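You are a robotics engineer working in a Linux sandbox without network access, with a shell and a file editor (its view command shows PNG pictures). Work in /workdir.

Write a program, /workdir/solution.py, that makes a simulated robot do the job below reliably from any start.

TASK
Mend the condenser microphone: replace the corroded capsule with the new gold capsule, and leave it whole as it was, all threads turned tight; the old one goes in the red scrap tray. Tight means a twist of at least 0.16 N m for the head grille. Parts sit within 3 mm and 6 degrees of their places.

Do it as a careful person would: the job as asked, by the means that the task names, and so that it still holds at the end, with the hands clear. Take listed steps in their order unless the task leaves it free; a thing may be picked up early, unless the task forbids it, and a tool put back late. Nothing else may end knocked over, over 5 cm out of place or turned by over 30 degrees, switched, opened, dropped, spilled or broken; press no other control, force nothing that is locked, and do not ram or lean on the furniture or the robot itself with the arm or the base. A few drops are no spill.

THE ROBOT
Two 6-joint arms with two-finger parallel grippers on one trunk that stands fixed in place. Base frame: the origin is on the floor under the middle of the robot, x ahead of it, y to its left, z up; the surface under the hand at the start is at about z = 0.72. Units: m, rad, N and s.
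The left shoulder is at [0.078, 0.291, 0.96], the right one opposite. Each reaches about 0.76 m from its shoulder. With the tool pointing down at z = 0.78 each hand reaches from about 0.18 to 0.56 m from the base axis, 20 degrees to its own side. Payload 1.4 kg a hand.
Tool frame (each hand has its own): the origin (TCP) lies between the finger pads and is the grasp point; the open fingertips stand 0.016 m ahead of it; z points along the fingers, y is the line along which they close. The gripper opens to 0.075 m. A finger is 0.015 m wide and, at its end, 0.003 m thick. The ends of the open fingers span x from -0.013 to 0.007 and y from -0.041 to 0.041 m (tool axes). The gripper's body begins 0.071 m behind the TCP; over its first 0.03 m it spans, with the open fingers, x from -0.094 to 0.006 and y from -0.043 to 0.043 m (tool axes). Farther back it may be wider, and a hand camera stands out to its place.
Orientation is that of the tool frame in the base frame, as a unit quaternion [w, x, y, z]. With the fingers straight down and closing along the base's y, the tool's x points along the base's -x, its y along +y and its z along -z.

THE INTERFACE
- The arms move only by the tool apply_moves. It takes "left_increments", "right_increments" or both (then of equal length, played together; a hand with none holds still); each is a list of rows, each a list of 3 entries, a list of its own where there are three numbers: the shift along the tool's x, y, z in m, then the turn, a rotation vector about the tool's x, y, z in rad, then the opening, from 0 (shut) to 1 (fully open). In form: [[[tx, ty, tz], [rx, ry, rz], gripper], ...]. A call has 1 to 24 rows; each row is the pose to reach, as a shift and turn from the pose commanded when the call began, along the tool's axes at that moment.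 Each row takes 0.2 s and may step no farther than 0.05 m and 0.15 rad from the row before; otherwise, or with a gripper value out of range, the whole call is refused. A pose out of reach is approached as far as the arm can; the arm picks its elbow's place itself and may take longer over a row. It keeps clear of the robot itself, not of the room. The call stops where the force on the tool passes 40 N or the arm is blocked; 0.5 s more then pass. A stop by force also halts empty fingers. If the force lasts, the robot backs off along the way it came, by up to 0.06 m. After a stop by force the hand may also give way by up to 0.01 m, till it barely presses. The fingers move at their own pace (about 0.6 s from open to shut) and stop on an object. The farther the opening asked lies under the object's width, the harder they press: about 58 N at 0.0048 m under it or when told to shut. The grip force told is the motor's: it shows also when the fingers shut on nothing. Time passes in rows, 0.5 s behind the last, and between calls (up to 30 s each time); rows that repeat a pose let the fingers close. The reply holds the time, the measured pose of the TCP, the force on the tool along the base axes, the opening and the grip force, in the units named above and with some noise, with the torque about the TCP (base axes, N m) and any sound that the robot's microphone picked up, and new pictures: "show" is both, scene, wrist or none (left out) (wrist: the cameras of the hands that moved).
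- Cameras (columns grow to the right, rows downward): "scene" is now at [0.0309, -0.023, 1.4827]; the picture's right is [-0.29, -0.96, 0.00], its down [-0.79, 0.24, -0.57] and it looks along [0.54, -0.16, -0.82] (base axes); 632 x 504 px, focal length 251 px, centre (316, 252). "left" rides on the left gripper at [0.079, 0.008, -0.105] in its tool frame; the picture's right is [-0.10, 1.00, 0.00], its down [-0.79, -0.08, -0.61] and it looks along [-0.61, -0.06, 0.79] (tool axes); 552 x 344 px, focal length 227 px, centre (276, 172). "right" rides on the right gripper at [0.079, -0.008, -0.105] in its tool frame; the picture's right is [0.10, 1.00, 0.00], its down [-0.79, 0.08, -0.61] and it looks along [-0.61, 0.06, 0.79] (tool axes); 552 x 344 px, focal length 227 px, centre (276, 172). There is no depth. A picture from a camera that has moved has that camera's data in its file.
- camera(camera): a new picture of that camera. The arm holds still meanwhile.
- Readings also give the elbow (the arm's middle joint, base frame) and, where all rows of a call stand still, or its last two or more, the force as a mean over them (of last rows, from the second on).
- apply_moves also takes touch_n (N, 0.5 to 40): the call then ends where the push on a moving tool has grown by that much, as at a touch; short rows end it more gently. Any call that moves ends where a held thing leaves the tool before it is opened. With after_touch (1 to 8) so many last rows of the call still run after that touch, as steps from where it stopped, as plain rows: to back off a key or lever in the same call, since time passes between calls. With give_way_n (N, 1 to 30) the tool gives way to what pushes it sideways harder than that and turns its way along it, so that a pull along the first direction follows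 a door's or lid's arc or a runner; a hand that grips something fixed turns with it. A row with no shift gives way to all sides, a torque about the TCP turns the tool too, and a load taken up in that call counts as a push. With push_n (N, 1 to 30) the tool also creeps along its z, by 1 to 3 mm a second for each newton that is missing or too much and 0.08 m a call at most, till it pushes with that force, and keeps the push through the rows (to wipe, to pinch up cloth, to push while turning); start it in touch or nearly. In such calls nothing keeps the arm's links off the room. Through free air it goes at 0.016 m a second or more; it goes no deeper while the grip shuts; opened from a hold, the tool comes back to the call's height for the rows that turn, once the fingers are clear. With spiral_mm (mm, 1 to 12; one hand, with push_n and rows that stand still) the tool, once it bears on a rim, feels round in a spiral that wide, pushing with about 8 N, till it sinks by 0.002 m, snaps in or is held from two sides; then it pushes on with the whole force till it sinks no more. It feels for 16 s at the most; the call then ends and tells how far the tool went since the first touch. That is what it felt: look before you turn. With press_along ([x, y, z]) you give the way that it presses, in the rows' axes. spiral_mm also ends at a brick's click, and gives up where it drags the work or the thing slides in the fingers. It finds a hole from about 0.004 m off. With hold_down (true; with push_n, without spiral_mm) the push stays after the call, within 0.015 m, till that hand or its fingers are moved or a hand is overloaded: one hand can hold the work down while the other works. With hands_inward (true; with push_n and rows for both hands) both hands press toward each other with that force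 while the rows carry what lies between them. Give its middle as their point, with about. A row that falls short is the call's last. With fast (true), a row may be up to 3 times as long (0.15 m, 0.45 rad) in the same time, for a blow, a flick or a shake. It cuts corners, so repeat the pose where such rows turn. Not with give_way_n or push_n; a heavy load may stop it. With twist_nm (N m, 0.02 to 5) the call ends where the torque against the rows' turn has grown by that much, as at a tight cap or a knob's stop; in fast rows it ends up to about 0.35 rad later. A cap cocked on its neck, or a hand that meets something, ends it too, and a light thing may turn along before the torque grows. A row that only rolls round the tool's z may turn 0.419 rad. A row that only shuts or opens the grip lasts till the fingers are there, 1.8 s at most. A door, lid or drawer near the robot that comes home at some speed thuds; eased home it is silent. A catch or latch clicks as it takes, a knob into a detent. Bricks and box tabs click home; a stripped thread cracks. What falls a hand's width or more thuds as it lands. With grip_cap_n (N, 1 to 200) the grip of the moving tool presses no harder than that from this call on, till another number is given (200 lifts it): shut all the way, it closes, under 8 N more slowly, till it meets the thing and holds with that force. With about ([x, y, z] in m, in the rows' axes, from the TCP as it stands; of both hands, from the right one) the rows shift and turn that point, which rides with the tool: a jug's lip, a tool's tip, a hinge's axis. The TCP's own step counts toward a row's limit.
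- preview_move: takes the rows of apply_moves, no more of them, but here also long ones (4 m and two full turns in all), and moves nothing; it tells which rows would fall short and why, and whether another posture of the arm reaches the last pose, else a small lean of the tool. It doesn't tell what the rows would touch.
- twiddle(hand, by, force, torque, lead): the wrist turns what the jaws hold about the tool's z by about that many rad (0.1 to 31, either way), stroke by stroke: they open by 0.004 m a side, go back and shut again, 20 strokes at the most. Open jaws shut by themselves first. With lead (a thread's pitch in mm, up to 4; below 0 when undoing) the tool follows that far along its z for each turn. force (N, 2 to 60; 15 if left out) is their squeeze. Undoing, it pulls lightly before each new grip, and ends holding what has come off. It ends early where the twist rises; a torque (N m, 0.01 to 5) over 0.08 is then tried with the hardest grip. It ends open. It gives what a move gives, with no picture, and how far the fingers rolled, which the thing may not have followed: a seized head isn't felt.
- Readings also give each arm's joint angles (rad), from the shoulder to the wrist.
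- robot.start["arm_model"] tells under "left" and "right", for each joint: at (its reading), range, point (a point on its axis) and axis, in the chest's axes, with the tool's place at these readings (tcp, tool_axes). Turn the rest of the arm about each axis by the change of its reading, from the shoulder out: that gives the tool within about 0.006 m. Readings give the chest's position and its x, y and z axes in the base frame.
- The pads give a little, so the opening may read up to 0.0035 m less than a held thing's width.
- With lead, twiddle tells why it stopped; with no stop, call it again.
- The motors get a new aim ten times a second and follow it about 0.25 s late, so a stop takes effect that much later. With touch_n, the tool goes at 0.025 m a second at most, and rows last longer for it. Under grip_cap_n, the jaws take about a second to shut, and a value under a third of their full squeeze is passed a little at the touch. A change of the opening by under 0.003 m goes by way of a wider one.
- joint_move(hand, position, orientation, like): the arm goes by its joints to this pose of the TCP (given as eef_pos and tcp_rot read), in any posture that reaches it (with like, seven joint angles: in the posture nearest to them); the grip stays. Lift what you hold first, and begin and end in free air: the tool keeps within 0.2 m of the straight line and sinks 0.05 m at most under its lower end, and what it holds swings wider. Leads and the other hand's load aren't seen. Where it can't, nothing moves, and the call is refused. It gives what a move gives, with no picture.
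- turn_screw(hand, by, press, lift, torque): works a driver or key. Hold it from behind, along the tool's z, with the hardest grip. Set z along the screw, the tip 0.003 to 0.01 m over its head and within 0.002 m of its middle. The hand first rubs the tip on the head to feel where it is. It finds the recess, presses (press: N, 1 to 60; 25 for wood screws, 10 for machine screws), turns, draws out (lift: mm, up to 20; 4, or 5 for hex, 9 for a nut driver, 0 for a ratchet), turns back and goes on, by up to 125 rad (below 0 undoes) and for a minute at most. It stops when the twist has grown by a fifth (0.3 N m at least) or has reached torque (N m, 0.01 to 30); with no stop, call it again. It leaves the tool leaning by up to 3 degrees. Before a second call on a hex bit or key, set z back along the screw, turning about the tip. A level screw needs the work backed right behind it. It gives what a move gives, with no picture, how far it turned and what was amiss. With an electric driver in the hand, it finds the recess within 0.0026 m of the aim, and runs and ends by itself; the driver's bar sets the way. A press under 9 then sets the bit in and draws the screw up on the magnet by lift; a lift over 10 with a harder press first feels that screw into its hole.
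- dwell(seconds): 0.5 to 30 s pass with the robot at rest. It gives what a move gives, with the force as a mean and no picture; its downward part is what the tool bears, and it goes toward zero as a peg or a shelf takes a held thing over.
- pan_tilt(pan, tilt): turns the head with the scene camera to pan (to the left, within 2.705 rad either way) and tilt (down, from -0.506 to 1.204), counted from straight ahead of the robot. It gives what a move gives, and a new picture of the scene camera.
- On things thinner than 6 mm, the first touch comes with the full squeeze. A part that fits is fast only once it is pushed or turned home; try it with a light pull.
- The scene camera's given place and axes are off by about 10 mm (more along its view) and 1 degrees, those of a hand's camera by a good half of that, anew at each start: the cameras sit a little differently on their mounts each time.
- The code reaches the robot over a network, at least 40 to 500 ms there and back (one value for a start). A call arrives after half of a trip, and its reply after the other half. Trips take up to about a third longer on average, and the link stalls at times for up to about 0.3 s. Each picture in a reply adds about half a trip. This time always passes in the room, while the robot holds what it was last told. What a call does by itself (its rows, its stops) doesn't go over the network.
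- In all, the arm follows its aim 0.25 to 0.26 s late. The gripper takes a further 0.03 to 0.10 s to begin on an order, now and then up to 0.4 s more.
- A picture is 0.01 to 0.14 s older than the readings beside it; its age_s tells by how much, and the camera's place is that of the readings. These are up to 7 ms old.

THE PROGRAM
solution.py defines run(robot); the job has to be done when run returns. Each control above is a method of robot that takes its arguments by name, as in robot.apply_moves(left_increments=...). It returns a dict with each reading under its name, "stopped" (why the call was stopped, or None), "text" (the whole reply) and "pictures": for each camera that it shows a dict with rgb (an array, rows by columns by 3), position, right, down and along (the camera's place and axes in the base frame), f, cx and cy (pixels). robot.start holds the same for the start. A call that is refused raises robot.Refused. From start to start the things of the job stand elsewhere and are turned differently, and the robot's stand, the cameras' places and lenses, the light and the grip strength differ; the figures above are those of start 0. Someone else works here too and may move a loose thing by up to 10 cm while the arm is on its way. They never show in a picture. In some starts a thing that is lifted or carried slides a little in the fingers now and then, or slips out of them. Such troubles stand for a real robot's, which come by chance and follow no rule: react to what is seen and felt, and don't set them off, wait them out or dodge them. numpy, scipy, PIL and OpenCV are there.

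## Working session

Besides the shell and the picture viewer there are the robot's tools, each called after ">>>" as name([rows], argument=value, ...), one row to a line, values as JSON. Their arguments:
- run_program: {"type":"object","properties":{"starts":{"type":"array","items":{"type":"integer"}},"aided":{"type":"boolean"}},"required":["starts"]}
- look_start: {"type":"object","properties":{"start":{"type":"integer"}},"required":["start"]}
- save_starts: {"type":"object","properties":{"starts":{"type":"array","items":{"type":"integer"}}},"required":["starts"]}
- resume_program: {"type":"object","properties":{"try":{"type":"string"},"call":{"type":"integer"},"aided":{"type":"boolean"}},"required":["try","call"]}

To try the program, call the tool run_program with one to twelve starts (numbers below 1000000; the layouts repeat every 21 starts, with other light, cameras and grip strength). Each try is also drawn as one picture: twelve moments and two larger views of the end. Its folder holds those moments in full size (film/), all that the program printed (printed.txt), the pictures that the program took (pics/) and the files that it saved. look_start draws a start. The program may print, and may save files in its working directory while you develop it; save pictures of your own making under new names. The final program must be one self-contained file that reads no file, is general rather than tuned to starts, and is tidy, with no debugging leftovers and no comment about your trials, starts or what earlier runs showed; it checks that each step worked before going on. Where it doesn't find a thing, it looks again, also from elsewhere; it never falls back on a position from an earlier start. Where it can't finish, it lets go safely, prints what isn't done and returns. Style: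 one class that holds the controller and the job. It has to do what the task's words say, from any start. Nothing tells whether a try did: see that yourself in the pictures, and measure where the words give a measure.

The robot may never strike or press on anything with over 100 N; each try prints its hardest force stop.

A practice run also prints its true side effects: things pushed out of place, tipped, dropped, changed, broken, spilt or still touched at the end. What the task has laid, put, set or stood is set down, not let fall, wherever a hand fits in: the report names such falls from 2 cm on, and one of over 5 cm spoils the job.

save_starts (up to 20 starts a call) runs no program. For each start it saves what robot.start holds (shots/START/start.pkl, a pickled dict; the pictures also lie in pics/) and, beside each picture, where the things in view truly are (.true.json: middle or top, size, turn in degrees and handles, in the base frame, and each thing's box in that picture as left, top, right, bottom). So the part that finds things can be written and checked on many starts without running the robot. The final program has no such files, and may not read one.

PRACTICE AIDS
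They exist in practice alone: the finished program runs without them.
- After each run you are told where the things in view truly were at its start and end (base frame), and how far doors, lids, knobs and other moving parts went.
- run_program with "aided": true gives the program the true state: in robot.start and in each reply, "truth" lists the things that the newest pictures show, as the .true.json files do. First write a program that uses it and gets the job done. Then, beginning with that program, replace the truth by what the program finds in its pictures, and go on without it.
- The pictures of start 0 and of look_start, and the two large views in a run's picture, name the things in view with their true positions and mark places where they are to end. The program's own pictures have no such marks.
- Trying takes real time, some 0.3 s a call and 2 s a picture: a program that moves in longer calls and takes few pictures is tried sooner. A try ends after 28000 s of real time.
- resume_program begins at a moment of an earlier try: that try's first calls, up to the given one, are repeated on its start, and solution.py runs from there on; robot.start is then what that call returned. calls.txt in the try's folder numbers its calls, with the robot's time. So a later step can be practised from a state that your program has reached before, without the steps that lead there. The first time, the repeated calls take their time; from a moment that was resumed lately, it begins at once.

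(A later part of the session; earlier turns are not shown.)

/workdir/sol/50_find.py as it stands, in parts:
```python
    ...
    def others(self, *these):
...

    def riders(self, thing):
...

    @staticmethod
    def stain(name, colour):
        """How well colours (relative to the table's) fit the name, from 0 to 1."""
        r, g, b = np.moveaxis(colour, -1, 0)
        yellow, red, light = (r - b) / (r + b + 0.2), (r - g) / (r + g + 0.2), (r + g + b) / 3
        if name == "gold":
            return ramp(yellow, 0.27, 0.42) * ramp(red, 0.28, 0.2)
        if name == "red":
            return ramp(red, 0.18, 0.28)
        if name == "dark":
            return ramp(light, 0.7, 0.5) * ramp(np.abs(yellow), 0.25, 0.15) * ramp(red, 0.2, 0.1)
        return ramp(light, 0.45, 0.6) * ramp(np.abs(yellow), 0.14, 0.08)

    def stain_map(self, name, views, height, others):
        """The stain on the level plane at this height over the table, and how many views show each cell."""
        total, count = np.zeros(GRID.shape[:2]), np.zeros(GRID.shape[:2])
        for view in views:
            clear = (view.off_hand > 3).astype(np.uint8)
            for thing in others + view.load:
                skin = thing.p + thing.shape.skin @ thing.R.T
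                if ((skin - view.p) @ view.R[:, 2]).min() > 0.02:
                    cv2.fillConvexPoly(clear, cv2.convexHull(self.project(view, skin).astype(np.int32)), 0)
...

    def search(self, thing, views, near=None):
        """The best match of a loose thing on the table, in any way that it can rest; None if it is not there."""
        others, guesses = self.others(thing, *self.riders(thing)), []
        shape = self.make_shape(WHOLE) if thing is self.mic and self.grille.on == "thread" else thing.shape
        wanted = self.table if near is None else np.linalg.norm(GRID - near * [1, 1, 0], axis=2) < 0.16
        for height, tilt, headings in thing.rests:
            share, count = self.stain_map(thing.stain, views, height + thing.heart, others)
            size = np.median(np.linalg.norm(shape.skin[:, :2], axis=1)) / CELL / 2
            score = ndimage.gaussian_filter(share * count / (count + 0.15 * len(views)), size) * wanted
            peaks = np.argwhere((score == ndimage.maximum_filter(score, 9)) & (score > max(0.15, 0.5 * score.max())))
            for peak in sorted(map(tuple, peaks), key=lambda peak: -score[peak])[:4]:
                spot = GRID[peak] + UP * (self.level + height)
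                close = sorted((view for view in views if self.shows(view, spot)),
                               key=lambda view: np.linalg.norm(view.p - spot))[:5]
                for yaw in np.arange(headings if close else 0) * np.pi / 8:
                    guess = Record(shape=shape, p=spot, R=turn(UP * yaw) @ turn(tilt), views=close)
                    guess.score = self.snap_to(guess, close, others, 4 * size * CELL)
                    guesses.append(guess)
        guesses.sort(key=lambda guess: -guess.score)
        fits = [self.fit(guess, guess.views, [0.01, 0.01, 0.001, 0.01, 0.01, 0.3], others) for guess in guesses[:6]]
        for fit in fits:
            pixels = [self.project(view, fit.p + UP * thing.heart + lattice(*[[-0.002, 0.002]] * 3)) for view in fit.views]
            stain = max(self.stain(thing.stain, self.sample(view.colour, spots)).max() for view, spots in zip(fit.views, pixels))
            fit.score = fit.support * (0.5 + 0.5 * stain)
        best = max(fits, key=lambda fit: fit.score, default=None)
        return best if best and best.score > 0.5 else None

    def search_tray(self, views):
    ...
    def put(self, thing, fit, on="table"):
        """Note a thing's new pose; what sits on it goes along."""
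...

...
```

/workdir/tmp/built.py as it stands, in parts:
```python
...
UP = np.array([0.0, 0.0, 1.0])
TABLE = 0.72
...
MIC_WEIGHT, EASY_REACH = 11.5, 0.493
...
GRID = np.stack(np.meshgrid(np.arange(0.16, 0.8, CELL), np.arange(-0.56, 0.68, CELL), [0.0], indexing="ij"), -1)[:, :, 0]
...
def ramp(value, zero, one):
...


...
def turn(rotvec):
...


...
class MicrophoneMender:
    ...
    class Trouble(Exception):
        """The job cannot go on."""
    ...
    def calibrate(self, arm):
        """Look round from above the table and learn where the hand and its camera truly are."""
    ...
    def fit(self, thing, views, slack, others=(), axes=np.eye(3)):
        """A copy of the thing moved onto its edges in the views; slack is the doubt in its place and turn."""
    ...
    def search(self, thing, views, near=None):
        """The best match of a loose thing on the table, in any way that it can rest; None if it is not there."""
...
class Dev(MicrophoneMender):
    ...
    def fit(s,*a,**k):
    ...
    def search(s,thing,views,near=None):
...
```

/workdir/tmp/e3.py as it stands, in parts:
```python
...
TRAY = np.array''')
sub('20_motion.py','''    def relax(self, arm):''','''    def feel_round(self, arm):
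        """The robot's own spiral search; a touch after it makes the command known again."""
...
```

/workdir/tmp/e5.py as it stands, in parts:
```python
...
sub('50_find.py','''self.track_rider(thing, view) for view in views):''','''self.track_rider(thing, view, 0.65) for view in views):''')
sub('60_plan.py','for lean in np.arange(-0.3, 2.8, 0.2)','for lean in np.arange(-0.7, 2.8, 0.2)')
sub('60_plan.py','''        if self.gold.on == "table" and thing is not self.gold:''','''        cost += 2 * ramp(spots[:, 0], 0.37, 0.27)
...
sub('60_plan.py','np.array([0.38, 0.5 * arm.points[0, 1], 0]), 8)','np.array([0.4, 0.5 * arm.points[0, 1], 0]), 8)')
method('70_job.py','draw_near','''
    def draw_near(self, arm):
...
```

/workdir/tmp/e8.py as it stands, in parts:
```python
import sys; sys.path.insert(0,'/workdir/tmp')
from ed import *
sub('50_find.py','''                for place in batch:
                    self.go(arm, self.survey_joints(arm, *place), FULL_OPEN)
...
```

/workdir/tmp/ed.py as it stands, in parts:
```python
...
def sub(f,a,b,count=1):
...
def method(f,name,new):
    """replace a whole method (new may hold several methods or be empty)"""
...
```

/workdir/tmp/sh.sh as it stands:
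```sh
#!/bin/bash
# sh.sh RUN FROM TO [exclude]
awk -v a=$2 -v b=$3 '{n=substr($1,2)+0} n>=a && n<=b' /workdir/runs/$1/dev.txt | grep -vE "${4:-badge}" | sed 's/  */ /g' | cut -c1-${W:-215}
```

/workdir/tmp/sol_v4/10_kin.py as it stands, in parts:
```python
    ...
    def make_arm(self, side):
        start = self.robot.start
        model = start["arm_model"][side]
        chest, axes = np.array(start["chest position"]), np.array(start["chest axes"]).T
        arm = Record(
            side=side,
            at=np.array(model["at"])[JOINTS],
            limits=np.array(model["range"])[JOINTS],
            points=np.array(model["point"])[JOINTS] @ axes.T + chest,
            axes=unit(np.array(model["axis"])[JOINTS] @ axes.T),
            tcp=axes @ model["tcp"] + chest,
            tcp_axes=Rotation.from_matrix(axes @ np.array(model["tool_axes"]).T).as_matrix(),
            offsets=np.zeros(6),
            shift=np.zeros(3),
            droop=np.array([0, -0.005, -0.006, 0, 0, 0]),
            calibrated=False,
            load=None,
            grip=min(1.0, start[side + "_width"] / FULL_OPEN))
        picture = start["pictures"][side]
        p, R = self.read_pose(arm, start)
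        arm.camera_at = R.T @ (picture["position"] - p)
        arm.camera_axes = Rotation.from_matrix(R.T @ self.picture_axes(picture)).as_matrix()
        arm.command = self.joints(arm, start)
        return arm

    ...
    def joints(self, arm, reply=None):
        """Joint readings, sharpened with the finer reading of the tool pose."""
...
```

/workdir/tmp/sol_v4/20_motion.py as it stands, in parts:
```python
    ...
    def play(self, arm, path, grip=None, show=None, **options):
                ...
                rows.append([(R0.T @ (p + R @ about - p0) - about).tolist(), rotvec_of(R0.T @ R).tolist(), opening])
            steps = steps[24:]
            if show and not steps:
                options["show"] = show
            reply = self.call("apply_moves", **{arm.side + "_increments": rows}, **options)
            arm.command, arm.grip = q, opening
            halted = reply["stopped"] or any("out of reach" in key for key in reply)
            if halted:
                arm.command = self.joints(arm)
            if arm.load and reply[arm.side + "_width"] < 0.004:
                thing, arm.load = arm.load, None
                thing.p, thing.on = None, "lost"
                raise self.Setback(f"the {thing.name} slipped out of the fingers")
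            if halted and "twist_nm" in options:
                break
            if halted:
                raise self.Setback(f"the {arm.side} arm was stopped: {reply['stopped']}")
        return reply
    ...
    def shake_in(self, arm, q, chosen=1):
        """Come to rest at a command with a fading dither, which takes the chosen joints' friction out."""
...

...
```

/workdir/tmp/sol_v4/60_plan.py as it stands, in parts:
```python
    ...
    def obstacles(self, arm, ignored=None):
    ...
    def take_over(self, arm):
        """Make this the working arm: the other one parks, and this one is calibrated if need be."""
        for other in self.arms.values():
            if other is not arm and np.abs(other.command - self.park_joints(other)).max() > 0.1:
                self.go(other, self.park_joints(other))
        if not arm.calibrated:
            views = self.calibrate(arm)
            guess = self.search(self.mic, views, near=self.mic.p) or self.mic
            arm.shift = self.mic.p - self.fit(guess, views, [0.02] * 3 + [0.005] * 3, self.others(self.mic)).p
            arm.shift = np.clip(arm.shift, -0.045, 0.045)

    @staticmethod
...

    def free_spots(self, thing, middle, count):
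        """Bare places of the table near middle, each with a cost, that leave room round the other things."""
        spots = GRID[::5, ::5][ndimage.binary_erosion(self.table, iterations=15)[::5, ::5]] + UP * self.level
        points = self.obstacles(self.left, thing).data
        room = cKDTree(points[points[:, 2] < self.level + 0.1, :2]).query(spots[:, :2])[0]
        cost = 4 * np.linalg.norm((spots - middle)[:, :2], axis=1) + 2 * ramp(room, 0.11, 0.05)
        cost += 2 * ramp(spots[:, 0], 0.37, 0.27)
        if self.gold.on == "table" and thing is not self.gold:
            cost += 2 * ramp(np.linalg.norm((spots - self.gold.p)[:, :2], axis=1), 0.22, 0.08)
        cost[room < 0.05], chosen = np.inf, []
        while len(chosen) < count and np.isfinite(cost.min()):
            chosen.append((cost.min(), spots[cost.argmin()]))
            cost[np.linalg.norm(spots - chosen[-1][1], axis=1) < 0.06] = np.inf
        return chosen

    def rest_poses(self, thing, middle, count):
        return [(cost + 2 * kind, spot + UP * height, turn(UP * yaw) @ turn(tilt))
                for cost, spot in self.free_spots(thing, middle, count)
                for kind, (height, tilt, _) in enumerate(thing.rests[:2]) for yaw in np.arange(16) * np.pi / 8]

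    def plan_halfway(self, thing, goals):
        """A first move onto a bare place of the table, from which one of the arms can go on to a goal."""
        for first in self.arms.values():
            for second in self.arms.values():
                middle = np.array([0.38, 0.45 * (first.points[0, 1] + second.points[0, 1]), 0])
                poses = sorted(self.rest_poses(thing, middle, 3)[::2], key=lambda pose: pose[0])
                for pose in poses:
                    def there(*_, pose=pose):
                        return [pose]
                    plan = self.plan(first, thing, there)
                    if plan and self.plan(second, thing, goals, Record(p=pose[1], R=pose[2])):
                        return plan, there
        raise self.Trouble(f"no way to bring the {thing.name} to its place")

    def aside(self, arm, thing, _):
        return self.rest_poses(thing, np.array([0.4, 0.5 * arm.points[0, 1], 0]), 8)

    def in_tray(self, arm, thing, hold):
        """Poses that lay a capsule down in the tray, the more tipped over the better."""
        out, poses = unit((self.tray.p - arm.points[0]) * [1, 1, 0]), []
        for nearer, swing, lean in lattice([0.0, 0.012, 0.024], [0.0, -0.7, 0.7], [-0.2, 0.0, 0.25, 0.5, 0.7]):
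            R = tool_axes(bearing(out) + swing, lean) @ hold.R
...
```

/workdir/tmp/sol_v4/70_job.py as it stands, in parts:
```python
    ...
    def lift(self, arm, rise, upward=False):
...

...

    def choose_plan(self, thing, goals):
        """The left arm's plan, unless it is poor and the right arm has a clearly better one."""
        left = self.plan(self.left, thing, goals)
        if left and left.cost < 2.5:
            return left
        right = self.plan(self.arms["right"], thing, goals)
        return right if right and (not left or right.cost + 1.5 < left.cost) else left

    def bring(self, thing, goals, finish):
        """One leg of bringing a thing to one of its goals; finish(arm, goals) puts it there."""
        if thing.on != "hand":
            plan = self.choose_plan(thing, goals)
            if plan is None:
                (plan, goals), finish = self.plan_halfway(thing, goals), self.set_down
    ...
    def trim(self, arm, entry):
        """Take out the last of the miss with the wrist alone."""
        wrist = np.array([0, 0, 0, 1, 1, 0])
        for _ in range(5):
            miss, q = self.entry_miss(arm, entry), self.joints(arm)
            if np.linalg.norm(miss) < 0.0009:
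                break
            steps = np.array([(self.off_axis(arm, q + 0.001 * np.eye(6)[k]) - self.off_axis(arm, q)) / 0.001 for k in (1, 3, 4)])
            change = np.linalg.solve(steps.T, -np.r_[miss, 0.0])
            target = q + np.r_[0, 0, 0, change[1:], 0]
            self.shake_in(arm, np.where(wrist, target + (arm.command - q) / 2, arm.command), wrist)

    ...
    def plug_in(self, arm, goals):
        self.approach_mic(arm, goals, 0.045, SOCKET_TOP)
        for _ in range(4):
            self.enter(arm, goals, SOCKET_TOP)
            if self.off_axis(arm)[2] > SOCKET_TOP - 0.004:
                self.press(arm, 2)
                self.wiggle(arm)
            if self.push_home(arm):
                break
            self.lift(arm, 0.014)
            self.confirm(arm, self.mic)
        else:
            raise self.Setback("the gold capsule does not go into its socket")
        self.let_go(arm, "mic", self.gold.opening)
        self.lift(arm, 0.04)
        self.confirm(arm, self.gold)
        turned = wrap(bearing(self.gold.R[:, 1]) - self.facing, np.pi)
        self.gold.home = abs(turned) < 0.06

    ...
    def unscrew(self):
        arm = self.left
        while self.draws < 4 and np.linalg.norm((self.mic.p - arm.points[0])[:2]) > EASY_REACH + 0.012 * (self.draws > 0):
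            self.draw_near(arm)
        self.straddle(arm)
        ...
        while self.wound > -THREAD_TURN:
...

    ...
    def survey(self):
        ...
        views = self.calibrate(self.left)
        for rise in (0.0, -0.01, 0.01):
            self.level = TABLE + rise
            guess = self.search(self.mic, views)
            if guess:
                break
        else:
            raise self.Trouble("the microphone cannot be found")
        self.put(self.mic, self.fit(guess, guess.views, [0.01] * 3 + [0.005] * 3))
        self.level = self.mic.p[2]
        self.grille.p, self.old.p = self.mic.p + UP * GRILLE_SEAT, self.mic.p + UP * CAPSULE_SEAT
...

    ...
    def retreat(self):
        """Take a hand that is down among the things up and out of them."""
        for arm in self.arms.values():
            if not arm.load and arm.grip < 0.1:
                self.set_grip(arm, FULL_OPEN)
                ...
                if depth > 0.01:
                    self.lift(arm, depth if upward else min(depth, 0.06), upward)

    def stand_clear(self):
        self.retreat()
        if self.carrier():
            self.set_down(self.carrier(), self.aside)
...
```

```bash
cd /workdir; tmp/sh.sh 029_start58 93 157 "settle|go |come_down|press|lift|enter" | cut -c1-200; echo ; tmp/sh.sh 029_start68 134 198 "settle|go |come_down|press|lift|enter"| cut -c1-200
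```

```text
[93 t=267] hold gold capsule sup 0.87 [-0.5 0.1 5.1] up [-0.361 0.007 -0.932] T[0.509, 0.151, 0.872] y-96.0 t2 d[-12.3 -1.7 2.8] yaw82 tilt3.3
[93 t=267] badge yaw -96.5
[93 t=267] track microphone True sup 0.78 moved [-0.2 -0.4 1.9] T[0.512, 0.149, 0.777] y-97.0 t0 d[-13.9 -2.1 3.5] yaw-0 tilt0.3
[97 t=282] hold gold capsule sup 0.91 [-0.9 -0. 5.5] up [-0.383 0.002 -0.924] T[0.511, 0.148, 0.866] y-95.0 t2 d[-11.4 -1. 0.5] yaw84 tilt0.9
[97 t=282] badge yaw -97.2
[97 t=282] track microphone True sup 0.85 moved [-0.4 0.3 -0.8] T[0.512, 0.149, 0.777] y-97.0 t0 d[-14.5 -1.6 2.7] yaw-0 tilt0.5
[97 t=282] trim 0.113 foot [ 1.6 -1.2 119.4] miss [ 0. -0.52] p [0.4969 0.1473 0.8789] z [ 0.368 -0.037 -0.929] dq [ 1 -10 -13 4 1 -3] roll 0.29 F [1.0, 0.0, -1.0] w 0.0323
[98 t=285] lower 0.0124 foot [ -0.6 -0.6 111.5] p [0.4952 0.1475 0.8711] z [ 0.354 -0.032 -0.935] dq [ -1 28 -15 6 0 -3] roll 0.29 F [-3.1, 0.7, -0.3] w 0.0323
[100 t=292] wiggle foot [ -0.9 -0.3 109.5] p [0.495 0.1477 0.869 ] z [ 0.351 -0.028 -0.936] dq [ 0 24 -3 16 -3 -2] roll 0.29 F [-1.8, 0.8, 0.1] w 0.0323
[103 t=299] > apply_moves heard: snap
[107 t=305] badge yaw -96.8
[107 t=305] track microphone True sup 0.82 moved [-0.8 -0.5 0.3] T[0.512, 0.149, 0.777] y-97.0 t0 d[-15.1 -2.2 2.9] yaw-0 tilt0.4
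[107 t=305] rider gold capsule True sup 0.96 rel [ 0.6 0.1 137. ] T[0.512, 0.149, 0.85] y-95.0 t0 d[-14.1 -1.7 2.9] yaw87 tilt0.9
[107 t=305] == ADVANCE [('micr', 'table', False), ('gril', 'table', False), ('corr', 'tray', True), ('gold', 'mic', np.False_)] cpu 19
[107 t=305] plan left gold capsule in_socket (np.float64(0.5), array([-0.002, 0. , 0.004]), array([-0.2 , 0. , -0.98])) 0.1s
[107 t=305] pick left gold capsule 
[109 t=309] badge yaw -96.7
[109 t=309] track microphone True sup 0.77 moved [-0.4 1.9 0.1] T[0.512, 0.149, 0.777] y-97.0 t0 d[-15.5 -0.2 3. ] yaw-0 tilt0.6
[109 t=309] rider gold capsule True sup 0.75 rel [ 0.2 -0.4 137.5] T[0.512, 0.149, 0.85] y-95.0 t0 d[-14.9 0. 3.5] yaw85 tilt0.5
[111 t=314] badge yaw -97.1
[111 t=314] track microphone True sup 0.87 moved [ 1.7 0.2 -2. ] T[0.512, 0.149, 0.777] y-97.0 t0 d[-13.6 -0.1 1. ] yaw-0 tilt0.7
[111 t=314] rider gold capsule True sup 0.94 rel [ 0.6 -0.2 137.4] T[0.512, 0.149, 0.85] y-95.0 t0 d[-12.5 0.4 1.4] yaw86 tilt1.2
[114 t=326] badge yaw -96.1
[114 t=326] track microphone True sup 0.85 moved [ 0.3 -0.3 0.4] T[0.512, 0.149, 0.777] y-97.0 t0 d[-13.3 -0.4 1.5] yaw-0 tilt0.7
[114 t=326] rider gold capsule True sup 0.91 rel [ 0.6 -0.1 137.5] T[0.512, 0.149, 0.85] y-95.0 t0 d[-12.2 0.2 1.9] yaw86 tilt0.8
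[115 t=328] grasp gold capsule p [0.4967 0.1493 0.862 ] z [ 0.189 -0.033 -0.981] dq [ -2 -2 -14 8 2 -1] roll 0.306 F [-3.3, 1.4, 0.9] w 0.0323
[116 t=331] > apply_moves heard: pop
[117 t=332] hold gold capsule sup 0.90 [-3.1 -0.1 3.7] up [-0.2 -0.011 -0.98 ] T[0.512, 0.149, 0.911] y-95.0 t0 d[-10.9 0.1 1.4] yaw85 tilt0.8
[117 t=332] plug_in left 
[117 t=332] approach_mic left 0.045 0.113
[119 t=336] hold gold capsule sup 0.92 [-3.4 -0.1 4.1] up [-0.213 -0.012 -0.977] T[0.507, 0.151, 0.89] y-95.0 t2 d[-11.2 -0.9 1.5] yaw84 tilt2.7
[119 t=336] badge yaw -97.5
[119 t=336] track microphone True sup 0.70 moved [-0.2 -0.7 2.7] T[0.512, 0.149, 0.777] y-97.0 t0 d[-13.9 -1.2 4.1] yaw-0 tilt0.4
[122 t=345] hold gold capsule sup 0.79 [-3.5 -0.2 4.3] up [-0.221 -0.014 -0.975] T[0.511, 0.151, 0.867] y-97.0 t2 d[-11.5 -1.7 0.9] yaw83 tilt0.4
[122 t=345] badge yaw -97.7
[122 t=345] track microphone True sup 0.82 moved [-0.3 -0.9 -1.2] T[0.512, 0.149, 0.777] y-97.0 t0 d[-14.1 -2.1 3. ] yaw-0 tilt0.5
[123 t=351] trim 0.113 foot [ 2.3 -0.6 120.8] miss [0.34 0.12] p [0.4958 0.1482 0.8792] z [ 0.222 -0.055 -0.973] dq [ 2 -8 -12 3 1 1] roll 0.274 F [0.3, -0.2, -0.5] w 0.0323
[124 t=354] lower 0.0138 foot [ -0.4 -0.6 110.3] p [0.4937 0.1478 0.8688] z [ 0.203 -0.047 -0.978] dq [ -1 27 -16 7 -1 0] roll 0.274 F [-4.5, 1.6, -1.0] w 0.0323
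[126 t=361] wiggle foot [ -0.2 -0.2 108.5] p [0.494 0.1481 0.8669] z [ 0.202 -0.045 -0.978] dq [ 0 26 -4 11 -1 0] roll 0.274 F [-0.4, 0.3, 1.6] w 0.0323
[128 t=365] > apply_moves heard: snap
[132 t=372] badge yaw -97.6
[132 t=372] track microphone True sup 0.77 moved [-1.5 -0.4 1.2] T[0.512, 0.149, 0.777] y-97.0 t0 d[-15.4 -2.5 4.2] yaw-0 tilt0.5
[132 t=372] rider gold capsule True sup 0.87 rel [ 0.5 0.3 136.6] T[0.512, 0.149, 0.85] y-97.0 t0 d[-14.4 -1.8 3.8] yaw86 tilt1.3
[132 t=372] == ADVANCE [('micr', 'table', False), ('gril', 'table', False), ('corr', 'tray', True), ('gold', 'mic', np.False_)] cpu 22
[132 t=372] plan left gold capsule in_socket (np.float64(0.55), array([-0.002, 0. , 0.004]), array([-0.2 , 0. , -0.98])) 0.2s
[132 t=372] pick left gold capsule 
[134 t=375] badge yaw -97.6
[134 t=375] track microphone True sup 0.75 moved [0.3 0.5 0.9] T[0.512, 0.149, 0.777] y-97.0 t0 d[-15.2 -2.1 5.1] yaw-0 tilt0.4
[134 t=375] rider gold capsule True sup 0.73 rel [ 0.2 -0.3 137.1] T[0.512, 0.149, 0.85] y-97.0 t0 d[-14.6 -2. 5.2] yaw83 tilt0.5
[136 t=380] badge yaw -97.0
[136 t=380] track microphone True sup 0.84 moved [ 0.5 0.3 -4.1] T[0.512, 0.149, 0.777] y-97.0 t0 d[-14.5 -1.8 1. ] yaw-0 tilt0.6
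[136 t=380] rider gold capsule True sup 0.90 rel [ 0.6 -0.2 137.4] T[0.512, 0.149, 0.85] y-97.0 t0 d[-13.3 -1.5 1.4] yaw84 tilt0.5
[138 t=387] badge yaw -97.1
[138 t=387] track microphone True sup 0.86 moved [1. 1. 0.7] T[0.512, 0.149, 0.777] y-97.0 t0 d[-13.5 -0.8 1.7] yaw-0 tilt0.6
[138 t=387] rider gold capsule True sup 0.95 rel [ 0.7 -0.1 137.5] T[0.512, 0.149, 0.85] y-97.0 t0 d[-12.4 -0.3 2.1] yaw84 tilt0.8
[139 t=390] > apply_moves heard: pop
[139 t=390] grasp gold capsule p [0.4963 0.1483 0.8639] z [ 0.196 -0.019 -0.981] dq [ -2 -3 -12 3 -8 0] roll 0.274 F [0.6, 0.5, -0.1] w 0.0327
[141 t=393] hold gold capsule sup 0.88 [-3.2 0.1 5.9] up [-0.212 0.013 -0.977] T[0.513, 0.149, 0.913] y-97.0 t0 d[-11.3 -2.2 0.9] yaw82 tilt0.9
[141 t=393] plug_in left 
[141 t=393] approach_mic left 0.045 0.113
[143 t=397] hold gold capsule sup 0.90 [-3.7 -0. 6.5] up [-0.229 0.009 -0.973] T[0.508, 0.151, 0.891] y-97.0 t1 d[-11.5 -2.4 1. ] yaw83 tilt3.1
[143 t=397] badge yaw -97.1
[143 t=397] track microphone True sup 0.71 moved [-0.5 -1.4 2.7] T[0.512, 0.149, 0.777] y-97.0 t0 d[-14.3 -2.3 4.4] yaw-0 tilt0.4
[146 t=406] hold gold capsule sup 0.80 [-3.7 -0. 6.6] up [-0.235 0.01 -0.972] T[0.51, 0.148, 0.868] y-97.0 t2 d[-11. -1.6 0.6] yaw83 tilt0.7
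[146 t=406] badge yaw -96.5
[146 t=406] track microphone True sup 0.79 moved [ 0.3 0.7 -1.8] T[0.512, 0.149, 0.777] y-97.0 t0 d[-14. -1.5 2.6] yaw-0 tilt0.5
[147 t=412] trim 0.113 foot [ 2.1 -0.7 121.8] miss [-0.13 0.16] p [0.4949 0.148 0.882 ] z [ 0.242 -0.019 -0.97 ] dq [ -1 -12 -6 -2 0 0] roll 0.283 F [1.6, -0.7, -0.8] w 0.0327
[148 t=415] lower 0.0148 foot [ -0.8 0.2 110.8] p [0.4928 0.1486 0.8711] z [ 0.221 -0.012 -0.975] dq [-1 26 -9 1 1 -1] roll 0.283 F [-2.6, 1.7, -0.5] w 0.0327
[150 t=422] wiggle foot [ -0.7 0.6 109.3] p [0.4929 0.1489 0.8696] z [ 0.22 -0.01 -0.976] dq [-1 25 -2 8 -2 0] roll 0.282 F [-0.7, 0.4, 1.3] w 0.0327
[153 t=428] > apply_moves heard: snap
[157 t=435] badge yaw -97.4
[157 t=435] track microphone True sup 0.79 moved [-0.8 -0.6 1.2] T[0.512, 0.149, 0.777] y-97.0 t0 d[-14.9 -2.2 3.8] yaw-0 tilt0.4
[157 t=435] rider gold capsule True sup 0.95 rel [ 0.5 -0.1 137.2] T[0.512, 0.149, 0.85] y-96.0 t0 d[-14.2 -1.7 4.1] yaw85 tilt0.7
[157 t=435] == ADVANCE [('micr', 'table', False), ('gril', 'table', False), ('corr', 'tray', True), ('gold', 'mic', np.True_)] cpu 25
[157 t=435] plan left grille on_boss (np.float64(0.73), array([-0.044, 0. , -0.009]), array([ 0., 0., -1.])) 0.2s
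[157 t=435] pick left grille 

[135 t=387] hold gold capsule sup 0.95 [-2. 0.6 2.8] up [-0.318 0.018 -0.948] T[0.486, 0.046, 0.915] y-92.0 t2 d[-19.2 -8.7 3.1] yaw84 tilt2.7
[135 t=387] badge yaw -95.8
[135 t=387] track microphone True sup 0.90 moved [ 0.4 3.8 -3.7] T[0.484, 0.059, 0.777] y-95.0 t0 d[-20.2 -9.6 4.9] yaw0 tilt0.4
[138 t=396] hold gold capsule sup 0.94 [-2.4 0.5 3.3] up [-0.331 0.019 -0.943] T[0.483, 0.059, 0.866] y-91.0 t1 d[-18.9 -10. 3.9] yaw84 tilt0.8
[138 t=396] badge yaw -95.7
[138 t=396] track microphone True sup 0.94 moved [ 0.3 -0.8 -0.4] T[0.484, 0.059, 0.777] y-95.0 t0 d[-19.7 -10.3 4.5] yaw0 tilt0.4
[139 t=402] trim 0.113 foot [ 1.8 -1.3 121.4] miss [-0.03 -0.07] p [0.4624 0.048 0.8801] z [ 0.339 -0.01 -0.941] dq [ 0 -6 -5 -1 1 -1] roll 0.496 F [1.6, -2.2, 0.5] w 0.0328
[140 t=404] lower 0.0144 foot [ -1.2 -0.4 110.4] p [0.46 0.0484 0.8692] z [ 0.321 0. -0.947] dq [-2 28 -8 1 2 -2] roll 0.496 F [-2.8, 2.0, 0.7] w 0.0328
[142 t=411] wiggle foot [ -1. -1.2 106.6] p [0.4604 0.0476 0.8654] z [ 0.319 0.001 -0.948] dq [-2 23 3 16 -5 0] roll 0.496 F [-1.0, 0.4, 0.4] w 0.0328
[143 t=413] > apply_moves heard: snap
[147 t=419] badge yaw -95.7
[147 t=419] track microphone True sup 0.88 moved [-1. -1.5 1.6] T[0.484, 0.059, 0.777] y-95.0 t0 d[-20.9 -11.8 6.2] yaw0 tilt0.4
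[147 t=419] rider gold capsule True sup 0.90 rel [ 0.3 0.1 137. ] T[0.484, 0.059, 0.85] y-91.0 t0 d[-20.9 -11.3 6.2] yaw90 tilt0.6
[147 t=419] == ADVANCE [('micr', 'table', False), ('gril', 'table', False), ('corr', 'tray', True), ('gold', 'mic', np.False_)] cpu 31
[147 t=419] plan left gold capsule in_socket (np.float64(0.58), array([-0.002, 0. , 0.004]), array([-0.2 , 0. , -0.98])) 0.1s
[147 t=419] pick left gold capsule 
[149 t=423] badge yaw -96.2
[149 t=423] track microphone True sup 0.82 moved [-0.5 1.3 0.1] T[0.484, 0.059, 0.777] y-95.0 t0 d[-21.1 -10.4 6.2] yaw0 tilt0.4
[149 t=423] rider gold capsule True sup 0.89 rel [ 0.3 -0.1 136.7] T[0.484, 0.059, 0.85] y-91.0 t0 d[-20.8 -9.9 5.9] yaw88 tilt0.4
[151 t=427] badge yaw -96.3
[151 t=427] track microphone True sup 0.90 moved [ 1.5 0.1 -1.7] T[0.484, 0.059, 0.777] y-95.0 t0 d[-19.6 -10.3 4.5] yaw-0 tilt0.4
[151 t=427] rider gold capsule True sup 0.93 rel [ 0.2 -0. 137.3] T[0.484, 0.059, 0.85] y-91.0 t0 d[-19.4 -9.8 4.8] yaw86 tilt0.8
[154 t=439] badge yaw -96.0
[154 t=439] track microphone True sup 0.89 moved [-0.5 -1.3 -0.1] T[0.484, 0.059, 0.777] y-95.0 t0 d[-20.2 -11.7 4.4] yaw-0 tilt0.4
[154 t=439] rider gold capsule True sup 0.85 rel [ 0.3 -0. 137.2] T[0.484, 0.059, 0.85] y-91.0 t0 d[-19.9 -11.3 4.6] yaw88 tilt0.8
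[155 t=441] > apply_moves heard: pop
[155 t=441] grasp gold capsule p [0.4617 0.0489 0.8654] z [ 0.188 -0.027 -0.982] dq [ 0 -2 -2 3 3 0] roll 0.457 F [-2.2, 0.8, 0.2] w 0.0328
[157 t=445] hold gold capsule sup 0.88 [-2.7 -0. 4.3] up [-0.206 0.007 -0.979] T[0.483, 0.06, 0.916] y-91.0 t1 d[-17.8 -11.7 3.8] yaw88 tilt1.7
[157 t=445] plug_in left 
[157 t=445] approach_mic left 0.045 0.113
[159 t=448] hold gold capsule sup 0.86 [-2. 0.2 3.5] up [-0.194 0.008 -0.981] T[0.479, 0.064, 0.889] y-93.0 t1 d[-19.2 -12.4 5.5] yaw86 tilt1.2
[159 t=448] badge yaw -96.6
[159 t=448] track microphone True sup 0.80 moved [ 0.5 -0.7 1.7] T[0.484, 0.059, 0.777] y-95.0 t0 d[-19.9 -12.5 6.1] yaw0 tilt0.4
[163 t=462] hold gold capsule sup 0.77 [-2.3 0.2 3.8] up [-0.203 0.008 -0.979] T[0.483, 0.057, 0.865] y-96.0 t1 d[-18.8 -10.6 4.4] yaw84 tilt0.7
[163 t=462] badge yaw -95.9
[163 t=462] track microphone True sup 0.85 moved [ 0. 1.1 -1. ] T[0.484, 0.059, 0.777] y-95.0 t0 d[-19.8 -11.3 5.2] yaw0 tilt0.4
[168 t=489] trim 0.113 foot [ -0.4 -0.5 121.7] miss [-2.31 0.75] p [0.4607 0.0481 0.8821] z [ 0.204 -0.028 -0.979] dq [ 0 -10 -3 -7 2 0] roll 0.392 F [-0.7, 0.3, -1.4] w 0.0328
[169 t=491] lower 0.0147 foot [ -2.9 0.5 111.7] p [0.4588 0.0486 0.8722] z [ 0.186 -0.018 -0.982] dq [-1 26 -7 -4 2 0] roll 0.393 F [-3.4, 1.9, -0.5] w 0.0328
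[171 t=498] wiggle foot [ -3.1 0.4 111.3] p [0.4587 0.0485 0.8718] z [ 0.185 -0.017 -0.983] dq [-1 25 5 2 -1 0] roll 0.393 F [0.9, 0.6, 3.1] w 0.0328
[176 t=507] hold gold capsule sup 0.86 [-2.3 0.1 3.9] up [-0.204 0.007 -0.979] T[0.482, 0.059, 0.871] y-96.0 t1 d[-18.3 -11.3 4.4] yaw83 tilt0.7
[176 t=507] badge yaw -96.1
[176 t=507] track microphone True sup 0.83 moved [-0.3 0. 0.3] T[0.484, 0.059, 0.777] y-95.0 t0 d[-19.9 -11.3 5.5] yaw0 tilt0.4
[178 t=514] hold gold capsule sup 0.89 [-2. 0.2 3.5] up [-0.19 0.009 -0.982] T[0.484, 0.057, 0.868] y-95.0 t2 d[-18.6 -10.2 5.1] yaw84 tilt2.3
[178 t=514] badge yaw -96.4
[178 t=514] track microphone True sup 0.86 moved [ 0.6 0.1 -0. ] T[0.484, 0.059, 0.777] y-95.0 t0 d[-19.5 -11.1 5.4] yaw0 tilt0.4
[178 t=514] trim 0.113 foot [ 1.8 -2. 123.2] miss [-0.38 -0.58] p [0.4625 0.0471 0.8836] z [ 0.222 -0.036 -0.974] dq [-2 -9 -3 0 -1 0] roll 0.405 F [3.0, -1.2, 0.0] w 0.0328
[179 t=516] lower 0.0162 foot [ -0.2 -1.1 115.3] p [0.4609 0.0477 0.8757] z [ 0.208 -0.028 -0.978] dq [-2 34 -6 2 0 0] roll 0.405 F [-1.7, 0.7, 1.1] w 0.0328
[181 t=524] wiggle foot [ -6.4 1.2 111.1] p [0.4556 0.0496 0.8716] z [ 0.183 -0.019 -0.983] dq [ -2 21 0 -11 3 0] roll 0.405 F [-2.9, 2.8, 0.9] w 0.0328
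[186 t=532] hold gold capsule sup 0.73 [-2.3 0.1 3.9] up [-0.216 0.006 -0.976] T[0.477, 0.061, 0.869] y-95.0 t1 d[-18.6 -11. 4. ] yaw84 tilt2.0
[186 t=532] badge yaw -95.9
[186 t=532] track microphone True sup 0.84 moved [-0.6 0.1 0.1] T[0.484, 0.059, 0.777] y-95.0 t0 d[-20.1 -11. 5.5] yaw0 tilt0.4
[188 t=539] hold gold capsule sup 0.81 [-2.2 0.2 3.7] up [-0.203 0.006 -0.979] T[0.483, 0.059, 0.866] y-95.0 t2 d[-18.7 -10.5 4.2] yaw84 tilt1.8
[188 t=539] badge yaw -96.0
[188 t=539] track microphone True sup 0.85 moved [-0.1 -0.4 -0.1] T[0.484, 0.059, 0.777] y-95.0 t0 d[-20.2 -11.4 5.5] yaw0 tilt0.4
[189 t=545] trim 0.113 foot [ 1.5 -1.2 121.3] miss [-0.38 0.02] p [0.4612 0.0478 0.8819] z [ 0.229 -0.038 -0.973] dq [ -1 -10 -6 -4 0 0] roll 0.408 F [0.1, -0.4, -1.5] w 0.0328
[190 t=547] lower 0.0143 foot [ -0.7 -0.4 112.2] p [0.4596 0.0482 0.8728] z [ 0.214 -0.029 -0.976] dq [-1 27 -9 0 1 0] roll 0.408 F [-3.5, 2.5, -0.1] w 0.0328
[192 t=554] wiggle foot [ -1.2 0.3 109.9] p [0.4593 0.0488 0.8705] z [ 0.209 -0.026 -0.977] dq [ 0 23 -1 7 -3 0] roll 0.408 F [-2.9, 2.4, -0.4] w 0.0328
[194 t=558] > apply_moves heard: snap
[198 t=564] badge yaw -96.1
[198 t=564] track microphone True sup 0.82 moved [-0.6 -1.1 0.5] T[0.484, 0.059, 0.777] y-95.0 t0 d[-20.8 -12.6 6. ] yaw0 tilt0.3
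[198 t=564] rider gold capsule True sup 0.95 rel [ 0.4 0.1 137. ] T[0.484, 0.059, 0.85] y-95.0 t0 d[-20.6 -12.1 6. ] yaw84 tilt0.5
[198 t=564] == ADVANCE [('micr', 'table', False), ('gril', 'table', False), ('corr', 'tray', True), ('gold', 'mic', np.True_)] cpu 37
[198 t=564] plan left grille on_boss (np.float64(0.68), array([-0.044, 0. , -0.009]), array([ 0., 0., -1.])) 0.3s
[198 t=564] pick left grille 
```

```bash
cd /workdir; cat > tmp/f3.py <<'E'
import re,glob
for f in sorted(glob.glob('runs/02[89]*/dev.txt')):
    out=[]; body=None
    for l in open(f):
        m=re.search(r'track microphone .* y(-?\d+)\.0',l)
        if m: body=int(m.group(1))
        m=re.search(r'badge yaw (-?[\d.]+)',l)
        if m: badge=float(m.group(1)); n=l.split()[0]
        m=re.search(r'(hold|rider|track) gold capsule .* y(-?\d+)\.0 t(\d+) .* yaw(-?\d+)',l)
        if m and int(m.group(3))<10:
            e=(int(m.group(4))-int(m.group(2))+90)%180-90
            out.append(f"{m.group(1)[0]}{e:+d}"+(f"[true {(int(m.group(2))-body+90)%180-90:+d} badge {badge-body:+.1f}]" if m.group(1)=='rider' else ''))
    print(f[5:16],' '.join(out))
E
python tmp/f3.py
```

```text
028_start15 
028_start21 t+0 t+0 t+0 h+0 h+0 h+0 r+1[true +0 badge -0.3]
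028_start32 t+0 t+0 t+0 h-1 h+0 h+0 r+0[true +1 badge +0.2]
028_start35 h+1 h+1 h+2 r-5[true +86 badge -1.2] r+0[true +86 badge -1.2] r-1[true +86 badge -1.2] h-1 h-1 h-1 r-1[true +1 badge -0.4]
028_start40 t+0 t+0 t+0 h+0 h-2 h-2 r+1[true +1 badge -0.5]
028_start41 t+0 t+0 t-1 h-4 h-5 h-4 r+0[true +4 badge +0.8]
028_start47 
028_start48 t-1 t+0 t-1 h+8 h+1 h+0 h+0 r+1[true +1 badge +1.4]
029_start49 t+0 t+0 t+0 t+0 h+0 h-1 h-1 h+0 h+0 h+0 h-1 h+0 h+0 r+0[true +0 badge +0.2]
029_start51 t+1 t+0 t+0 h+0 h+0 h+0 r+0[true +0 badge +0.3]
029_start54 t+1 t+1 t+0 h-1 h-1 h-1 r+2[true +1 badge +0.6]
029_start55 
029_start57 
029_start58 t-1 t+0 t+0 h-1 h-2 h-1 r+2[true +2 badge +0.2] r+0[true +2 badge +0.3] r+1[true +2 badge -0.1] r+1[true +2 badge +0.9] h+0 h-1 h+0 r+3[true +0 badge -0.6] r+0[true +0 badge -0.6] r+1[true +0 badge +0.0] r+1[true +0 badge -0.1] h-1 h+0 h+0 r+1[true +1 badge -0.4]
029_start59 t+0 t-3 t+0 h-1 h-1 h-1 r+0[true +0 badge -0.1]
029_start60 t-1 t-1 t+0 t-1 h+0 h-1 h-1 r+1[true +0 badge -0.3]
029_start64 t+0 t+0 t+0 t+1 h+0 h+0 h+1 r+1[true +0 badge +0.8]
029_start65 t+1 t+0 h+0 h+0 h+0 h+0 h+0 h+0 h+0 h+0 r-1[true -1 badge -0.2]
029_start67 t-1 t+0 t+0 h-1 h+0 h+0 r+1[true +0 badge -0.1]
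029_start68 t-1 t-2 t-2 h-4 h-4 h-5 r+1[true +4 badge -0.7] r-1[true +4 badge -1.2] r-3[true +4 badge -1.3] r-1[true +4 badge -1.0] h-1 h-1 h+0 h-1 h-1 h-1 h-1 r-1[true +0 badge -1.1]
```

```bash
cd /workdir; cat > tmp/e10.py <<'E'
import sys; sys.path.insert(0,'/workdir/tmp')
from ed import *
# reachable spots
method('60_plan.py','free_spots','''
    @staticmethod
    def range_to(arm, p):
        return np.linalg.norm((p - arm.points[0])[..., :2], axis=-1)

    def free_spots(self, thing, arms, count):
        """Bare places of the table, each with a cost, that these arms reach and that leave room round the other things."""
        spots = GRID[::5, ::5][ndimage.binary_erosion(self.table, iterations=15)[::5, ::5]] + UP * self.level
        points = self.obstacles(self.left, thing).data
        room = cKDTree(points[points[:, 2] < self.level + 0.1, :2]).query(spots[:, :2])[0]
        middle = 0.4, np.mean([arm.points[0, 1] for arm in arms]) / 2
        cost = 4 * np.linalg.norm(spots[:, :2] - middle, axis=1) + 2 * ramp(room, 0.11, 0.05) + 2 * ramp(spots[:, 0], 0.37, 0.27)
        cost += 4 * ramp(np.max([self.range_to(arm, spots) for arm in arms], axis=0), 0.42, 0.55)
        if self.gold.on == "table" and thing is not self.gold:
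            cost += 2 * ramp(np.linalg.norm((spots - self.gold.p)[:, :2], axis=1), 0.22, 0.08)
        cost[room < 0.05], chosen = np.inf, []
        while len(chosen) < count and np.isfinite(cost.min()):
            chosen.append((cost.min(), spots[cost.argmin()]))
            cost[np.linalg.norm(spots - chosen[-1][1], axis=1) < 0.06] = np.inf
        return chosen
''')
method('60_plan.py','rest_poses','''
    def rest_poses(self, thing, arms, count):
        return [(cost + 2 * kind, spot + UP * height, turn(UP * yaw) @ turn(tilt))
                for cost, spot in self.free_spots(thing, arms, count)
                for kind, (height, tilt, _) in enumerate(thing.rests[:2]) for yaw in np.arange(16) * np.pi / 8]
''')
method('60_plan.py','plan_halfway','''
    def plan_halfway(self, thing, goals):
        """A first move onto a bare place of the table, from which the way on to a goal is open."""
        def by_range(p):
            return sorted(self.arms.values(), key=lambda arm: self.range_to(arm, p))

        second, best = by_range(self.tray.p)[0] if thing is self.old else self.left, None
        for first in by_range(thing.p):
            for pose in sorted(self.rest_poses(thing, [first, second], 3)[::2], key=lambda pose: pose[0]):
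                def there(*_, pose=pose):
                    return [pose]
                if best and best.cost < pose[0] + 2:
                    break
                plan = self.plan(first, thing, there)
                onward = plan and self.plan(second, thing, goals, Record(p=pose[1], R=pose[2]))
                if onward and (not best or plan.cost + onward.cost < best.cost):
                    best = Record(plan=plan, goals=there, cost=plan.cost + onward.cost)
            if best:
                return best.plan, best.goals
        raise self.Trouble(f"no way to bring the {thing.name} to its place")
''')
sub('60_plan.py','return self.rest_poses(thing, np.array([0.4, 0.5 * arm.points[0, 1], 0]), 8)','return self.rest_poses(thing, [arm], 8)')
sub('60_plan.py','''            views = self.calibrate(arm)
            guess = self.search(self.mic, views, near=self.mic.p) or self.mic
            arm.shift = self.mic.p - self.fit(guess, views, [0.02] * 3 + [0.005] * 3, self.others(self.mic)).p
            arm.shift = np.clip(arm.shift, -0.045, 0.045)
''','''            fit = self.sight_mic(self.calibrate(arm), near=self.mic.p)
            arm.shift = np.clip(self.mic.p - fit.p, -0.06, 0.06) if fit else arm.shift
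''')
sub('50_find.py','def search(self, thing, views, near=None):','def search(self, thing, views, near=None, enough=0.5):')
sub('50_find.py','''        return best if best and best.score > 0.5 else None
''','''        return best if best and best.score > enough else None

    def sight_mic(self, views, near=None):
        """The microphone as a freshly calibrated hand sees it, the table's height being in doubt; or None."""
        level, fits = self.level, []
        for rise in (0.0, -0.008, 0.008, -0.016, 0.016, -0.024, 0.024):
            self.level = level + rise
            guess = self.search(self.mic, views, near, enough=0.35)
            if guess:
                fits.append(self.fit(guess, guess.views, [0.01] * 3 + [0.005] * 3, self.others(self.mic, *self.riders(self.mic))))
                if fits[-1].support > 0.65:
                    break
        self.level = level
        return max(fits, key=lambda fit: fit.support, default=None)
''')
sub('70_job.py','''        for rise in (0.0, -0.01, 0.01):
            self.level = TABLE + rise
            guess = self.search(self.mic, views)
            if guess:
                break
        else:
            raise self.Trouble("the microphone cannot be found")
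        self.put(self.mic, self.fit(guess, guess.views, [0.01] * 3 + [0.005] * 3))
''','''        fit = self.sight_mic(views)
        if not fit:
            raise self.Trouble("the microphone cannot be found")
        self.put(self.mic, fit)
''')
method('70_job.py','choose_plan','''
    def choose_plan(self, thing, goals):
        """The left arm's plan, unless it is poor and the right arm has a clearly better one; None if neither will do.

        The right arm works on the microphone only where that is easy for it."""
        left = self.plan(self.left, thing, goals)
        if left and left.cost < 2.5:
            return left
        right = self.plan(self.arms["right"], thing, goals)
        if not right or (thing.on == "mic" and right.cost + self.doubt > 1.5):
            return None if thing is self.old and thing.on == "mic" else left
        return right if not left or right.cost + 1.5 < left.cost else left
''')
sub('70_job.py','abs(turned) < 0.06','abs(turned) < 0.07')
sub('70_job.py','target + (arm.command - q) / 2','target + (arm.command - q + arm.droop) / 2')
sub('70_job.py','np.linalg.norm((self.mic.p - arm.points[0])[:2]) > EASY_REACH','self.range_to(arm, self.mic.p) > EASY_REACH')
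sub('20_motion.py','''                arm.command = self.joints(arm)
            if arm.load and reply[arm.side + "_width"] < 0.004:''','''                arm.command, arm.jolted = self.joints(arm), "twist_nm" not in options
            if arm.load and (reply[arm.side + "_width"] < 0.004 or "left the tool" in str(halted)):''')
sub('10_kin.py','''            calibrated=False,
''','''            calibrated=False,
            jolted=False,
''')
sub('70_job.py','''                    self.lift(arm, depth if upward else min(depth, 0.06), upward)
''','''                    self.lift(arm, depth if upward else min(depth, 0.06), upward)
            if arm.jolted:
                self.shake_in(arm, arm.command)
                arm.command, arm.jolted = self.joints(arm) + arm.droop, False
''')
sub('70_job.py','''        """Take a hand that is down among the things up and out of them."""''','''        """Take a hand that is down among the things up and out of them; after a stop, read its command off anew."""''')
sub('70_job.py','if not arm.load and arm.grip < 0.1:','if not arm.load and arm.grip < 0.1:')
E
python tmp/e10.py; grep -n "def advance" -A22 sol/70_job.py | head -5; cat tmp/t7.py
```

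```text
395:    def advance(self):
396-        """Do what the job needs next."""
397-        lost = [thing for thing in self.things if thing.on == "lost"]
398-        self.gold.home &= self.latched()
399-        if lost and (lost[0] is self.mic or not self.carrier()):
import sys; sys.path.insert(0,'dev')
from sv import *
import time
def sv2(r):
    m,V=views_of(r[5:]); V=[v for k,v in V.items() if k>0]; L=m.left
    L.droop=np.zeros(6); L.white=m.table_colour(V); T={}
    for v in V: m.develop(v); T.update(v.truth)
    L.landmarks=pickle.load(open(f'tmp/lm_{r[9:]}.pkl','rb'))
    g=m.search(m.mic,V); m.put(m.mic,m.fit(g,g.views,[.01]*3+[.005]*3)); m.level=m.mic.p[2]
    m.note_facing(V)
    m.put(m.gold,m.search(m.gold,V)); m.search_tray(V); m.map_table(L,V)
    return m,V,T
def desc(m,arm,p,R):
    out=unit((p-arm.points[0])*[1,1,0]); side=cross(UP,out)
    return f'lean{np.arctan2(R[:,2]@out,-R[2,2]):.2f} sw{R[:,2]@side:.2f} roll{np.arctan2(R[:,0]@side,R[:,1]@side):.2f}'
def show(m,tag,thing,goals):
    t=time.time(); pl=m.choose_plan(thing,goals)
    if not pl: print('  ',tag,'NONE',round(time.time()-t,1)); return
    arm=pl.arm
    g=m.best_goal(arm,thing,pl.hold,goals,m.obstacles(arm,thing))
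    print('  ',tag,arm.side,f'cost {pl.cost:.2f} t{time.time()-t:.1f} hold',pl.hold.p[2],'up',pl.hold.R[:,2].round(2),'pick',desc(m,arm,*m.tool_pose(thing.p,thing.R,pl.hold)),'put',desc(m,arm,*m.tool_pose(g.p,g.R,pl.hold)),g.p.round(3),'tilt',round(np.arccos(min(1,g.R[2,2])),2),'yaw',round(np.degrees(wrap(bearing(g.R[:,1])-m.facing,np.pi)))); return g
if __name__=='__main__':
  for r in SV:
    try: m,V,T=sv2(r)
    except Exception as e: print(r,'ERR',e); continue
    L=m.left; print(r,m.mic.p,m.gold.p,m.facing and round(np.degrees(wrap(m.facing+np.pi/2)-np.radians(T['microphone body']['yaw']))))
    q=m.turning_joints(L); w=m.way_out(L,q,0.075,ROLL_AXIS); print('   turn',q,'hover',w[-1],desc(m,L,*m.pose(L,w[-1])))
    m.mic.shape=m.make_shape(BODY); m.facing=np.radians(T['microphone body']['yaw']-90)
    m.old.p=m.mic.p+UP*CAPSULE_SEAT; m.old.R=Rz(m.facing-np.pi/2)
    p,R=m.pose(L,q); hold=Record(p=ROLL_AXIS,R=R.T); t=time.time()
    g=m.best_goal(L,m.grille,hold,m.aside,m.obstacles(L)); print('   aside',g.p,g.cost,desc(m,L,*m.pose(L,g.q)),round(time.time()-t,1))
    m.grille.p,m.grille.R,m.grille.on=g.p,g.R,'table'
    show(m,'old',m.old,m.in_tray); m.old.p=None
    g=show(m,'gold',m.gold,m.in_socket); m.gold.p=m.mic.p+UP*CAPSULE_SEAT; m.gold.on='mic'
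    if g and abs(wrap(bearing(g.R[:,1])-m.facing,np.pi))>0.05:
        m.gold.R=g.R; show(m,'gold2',m.gold,m.in_socket)
    show(m,'grille',m.grille,m.on_boss)
```

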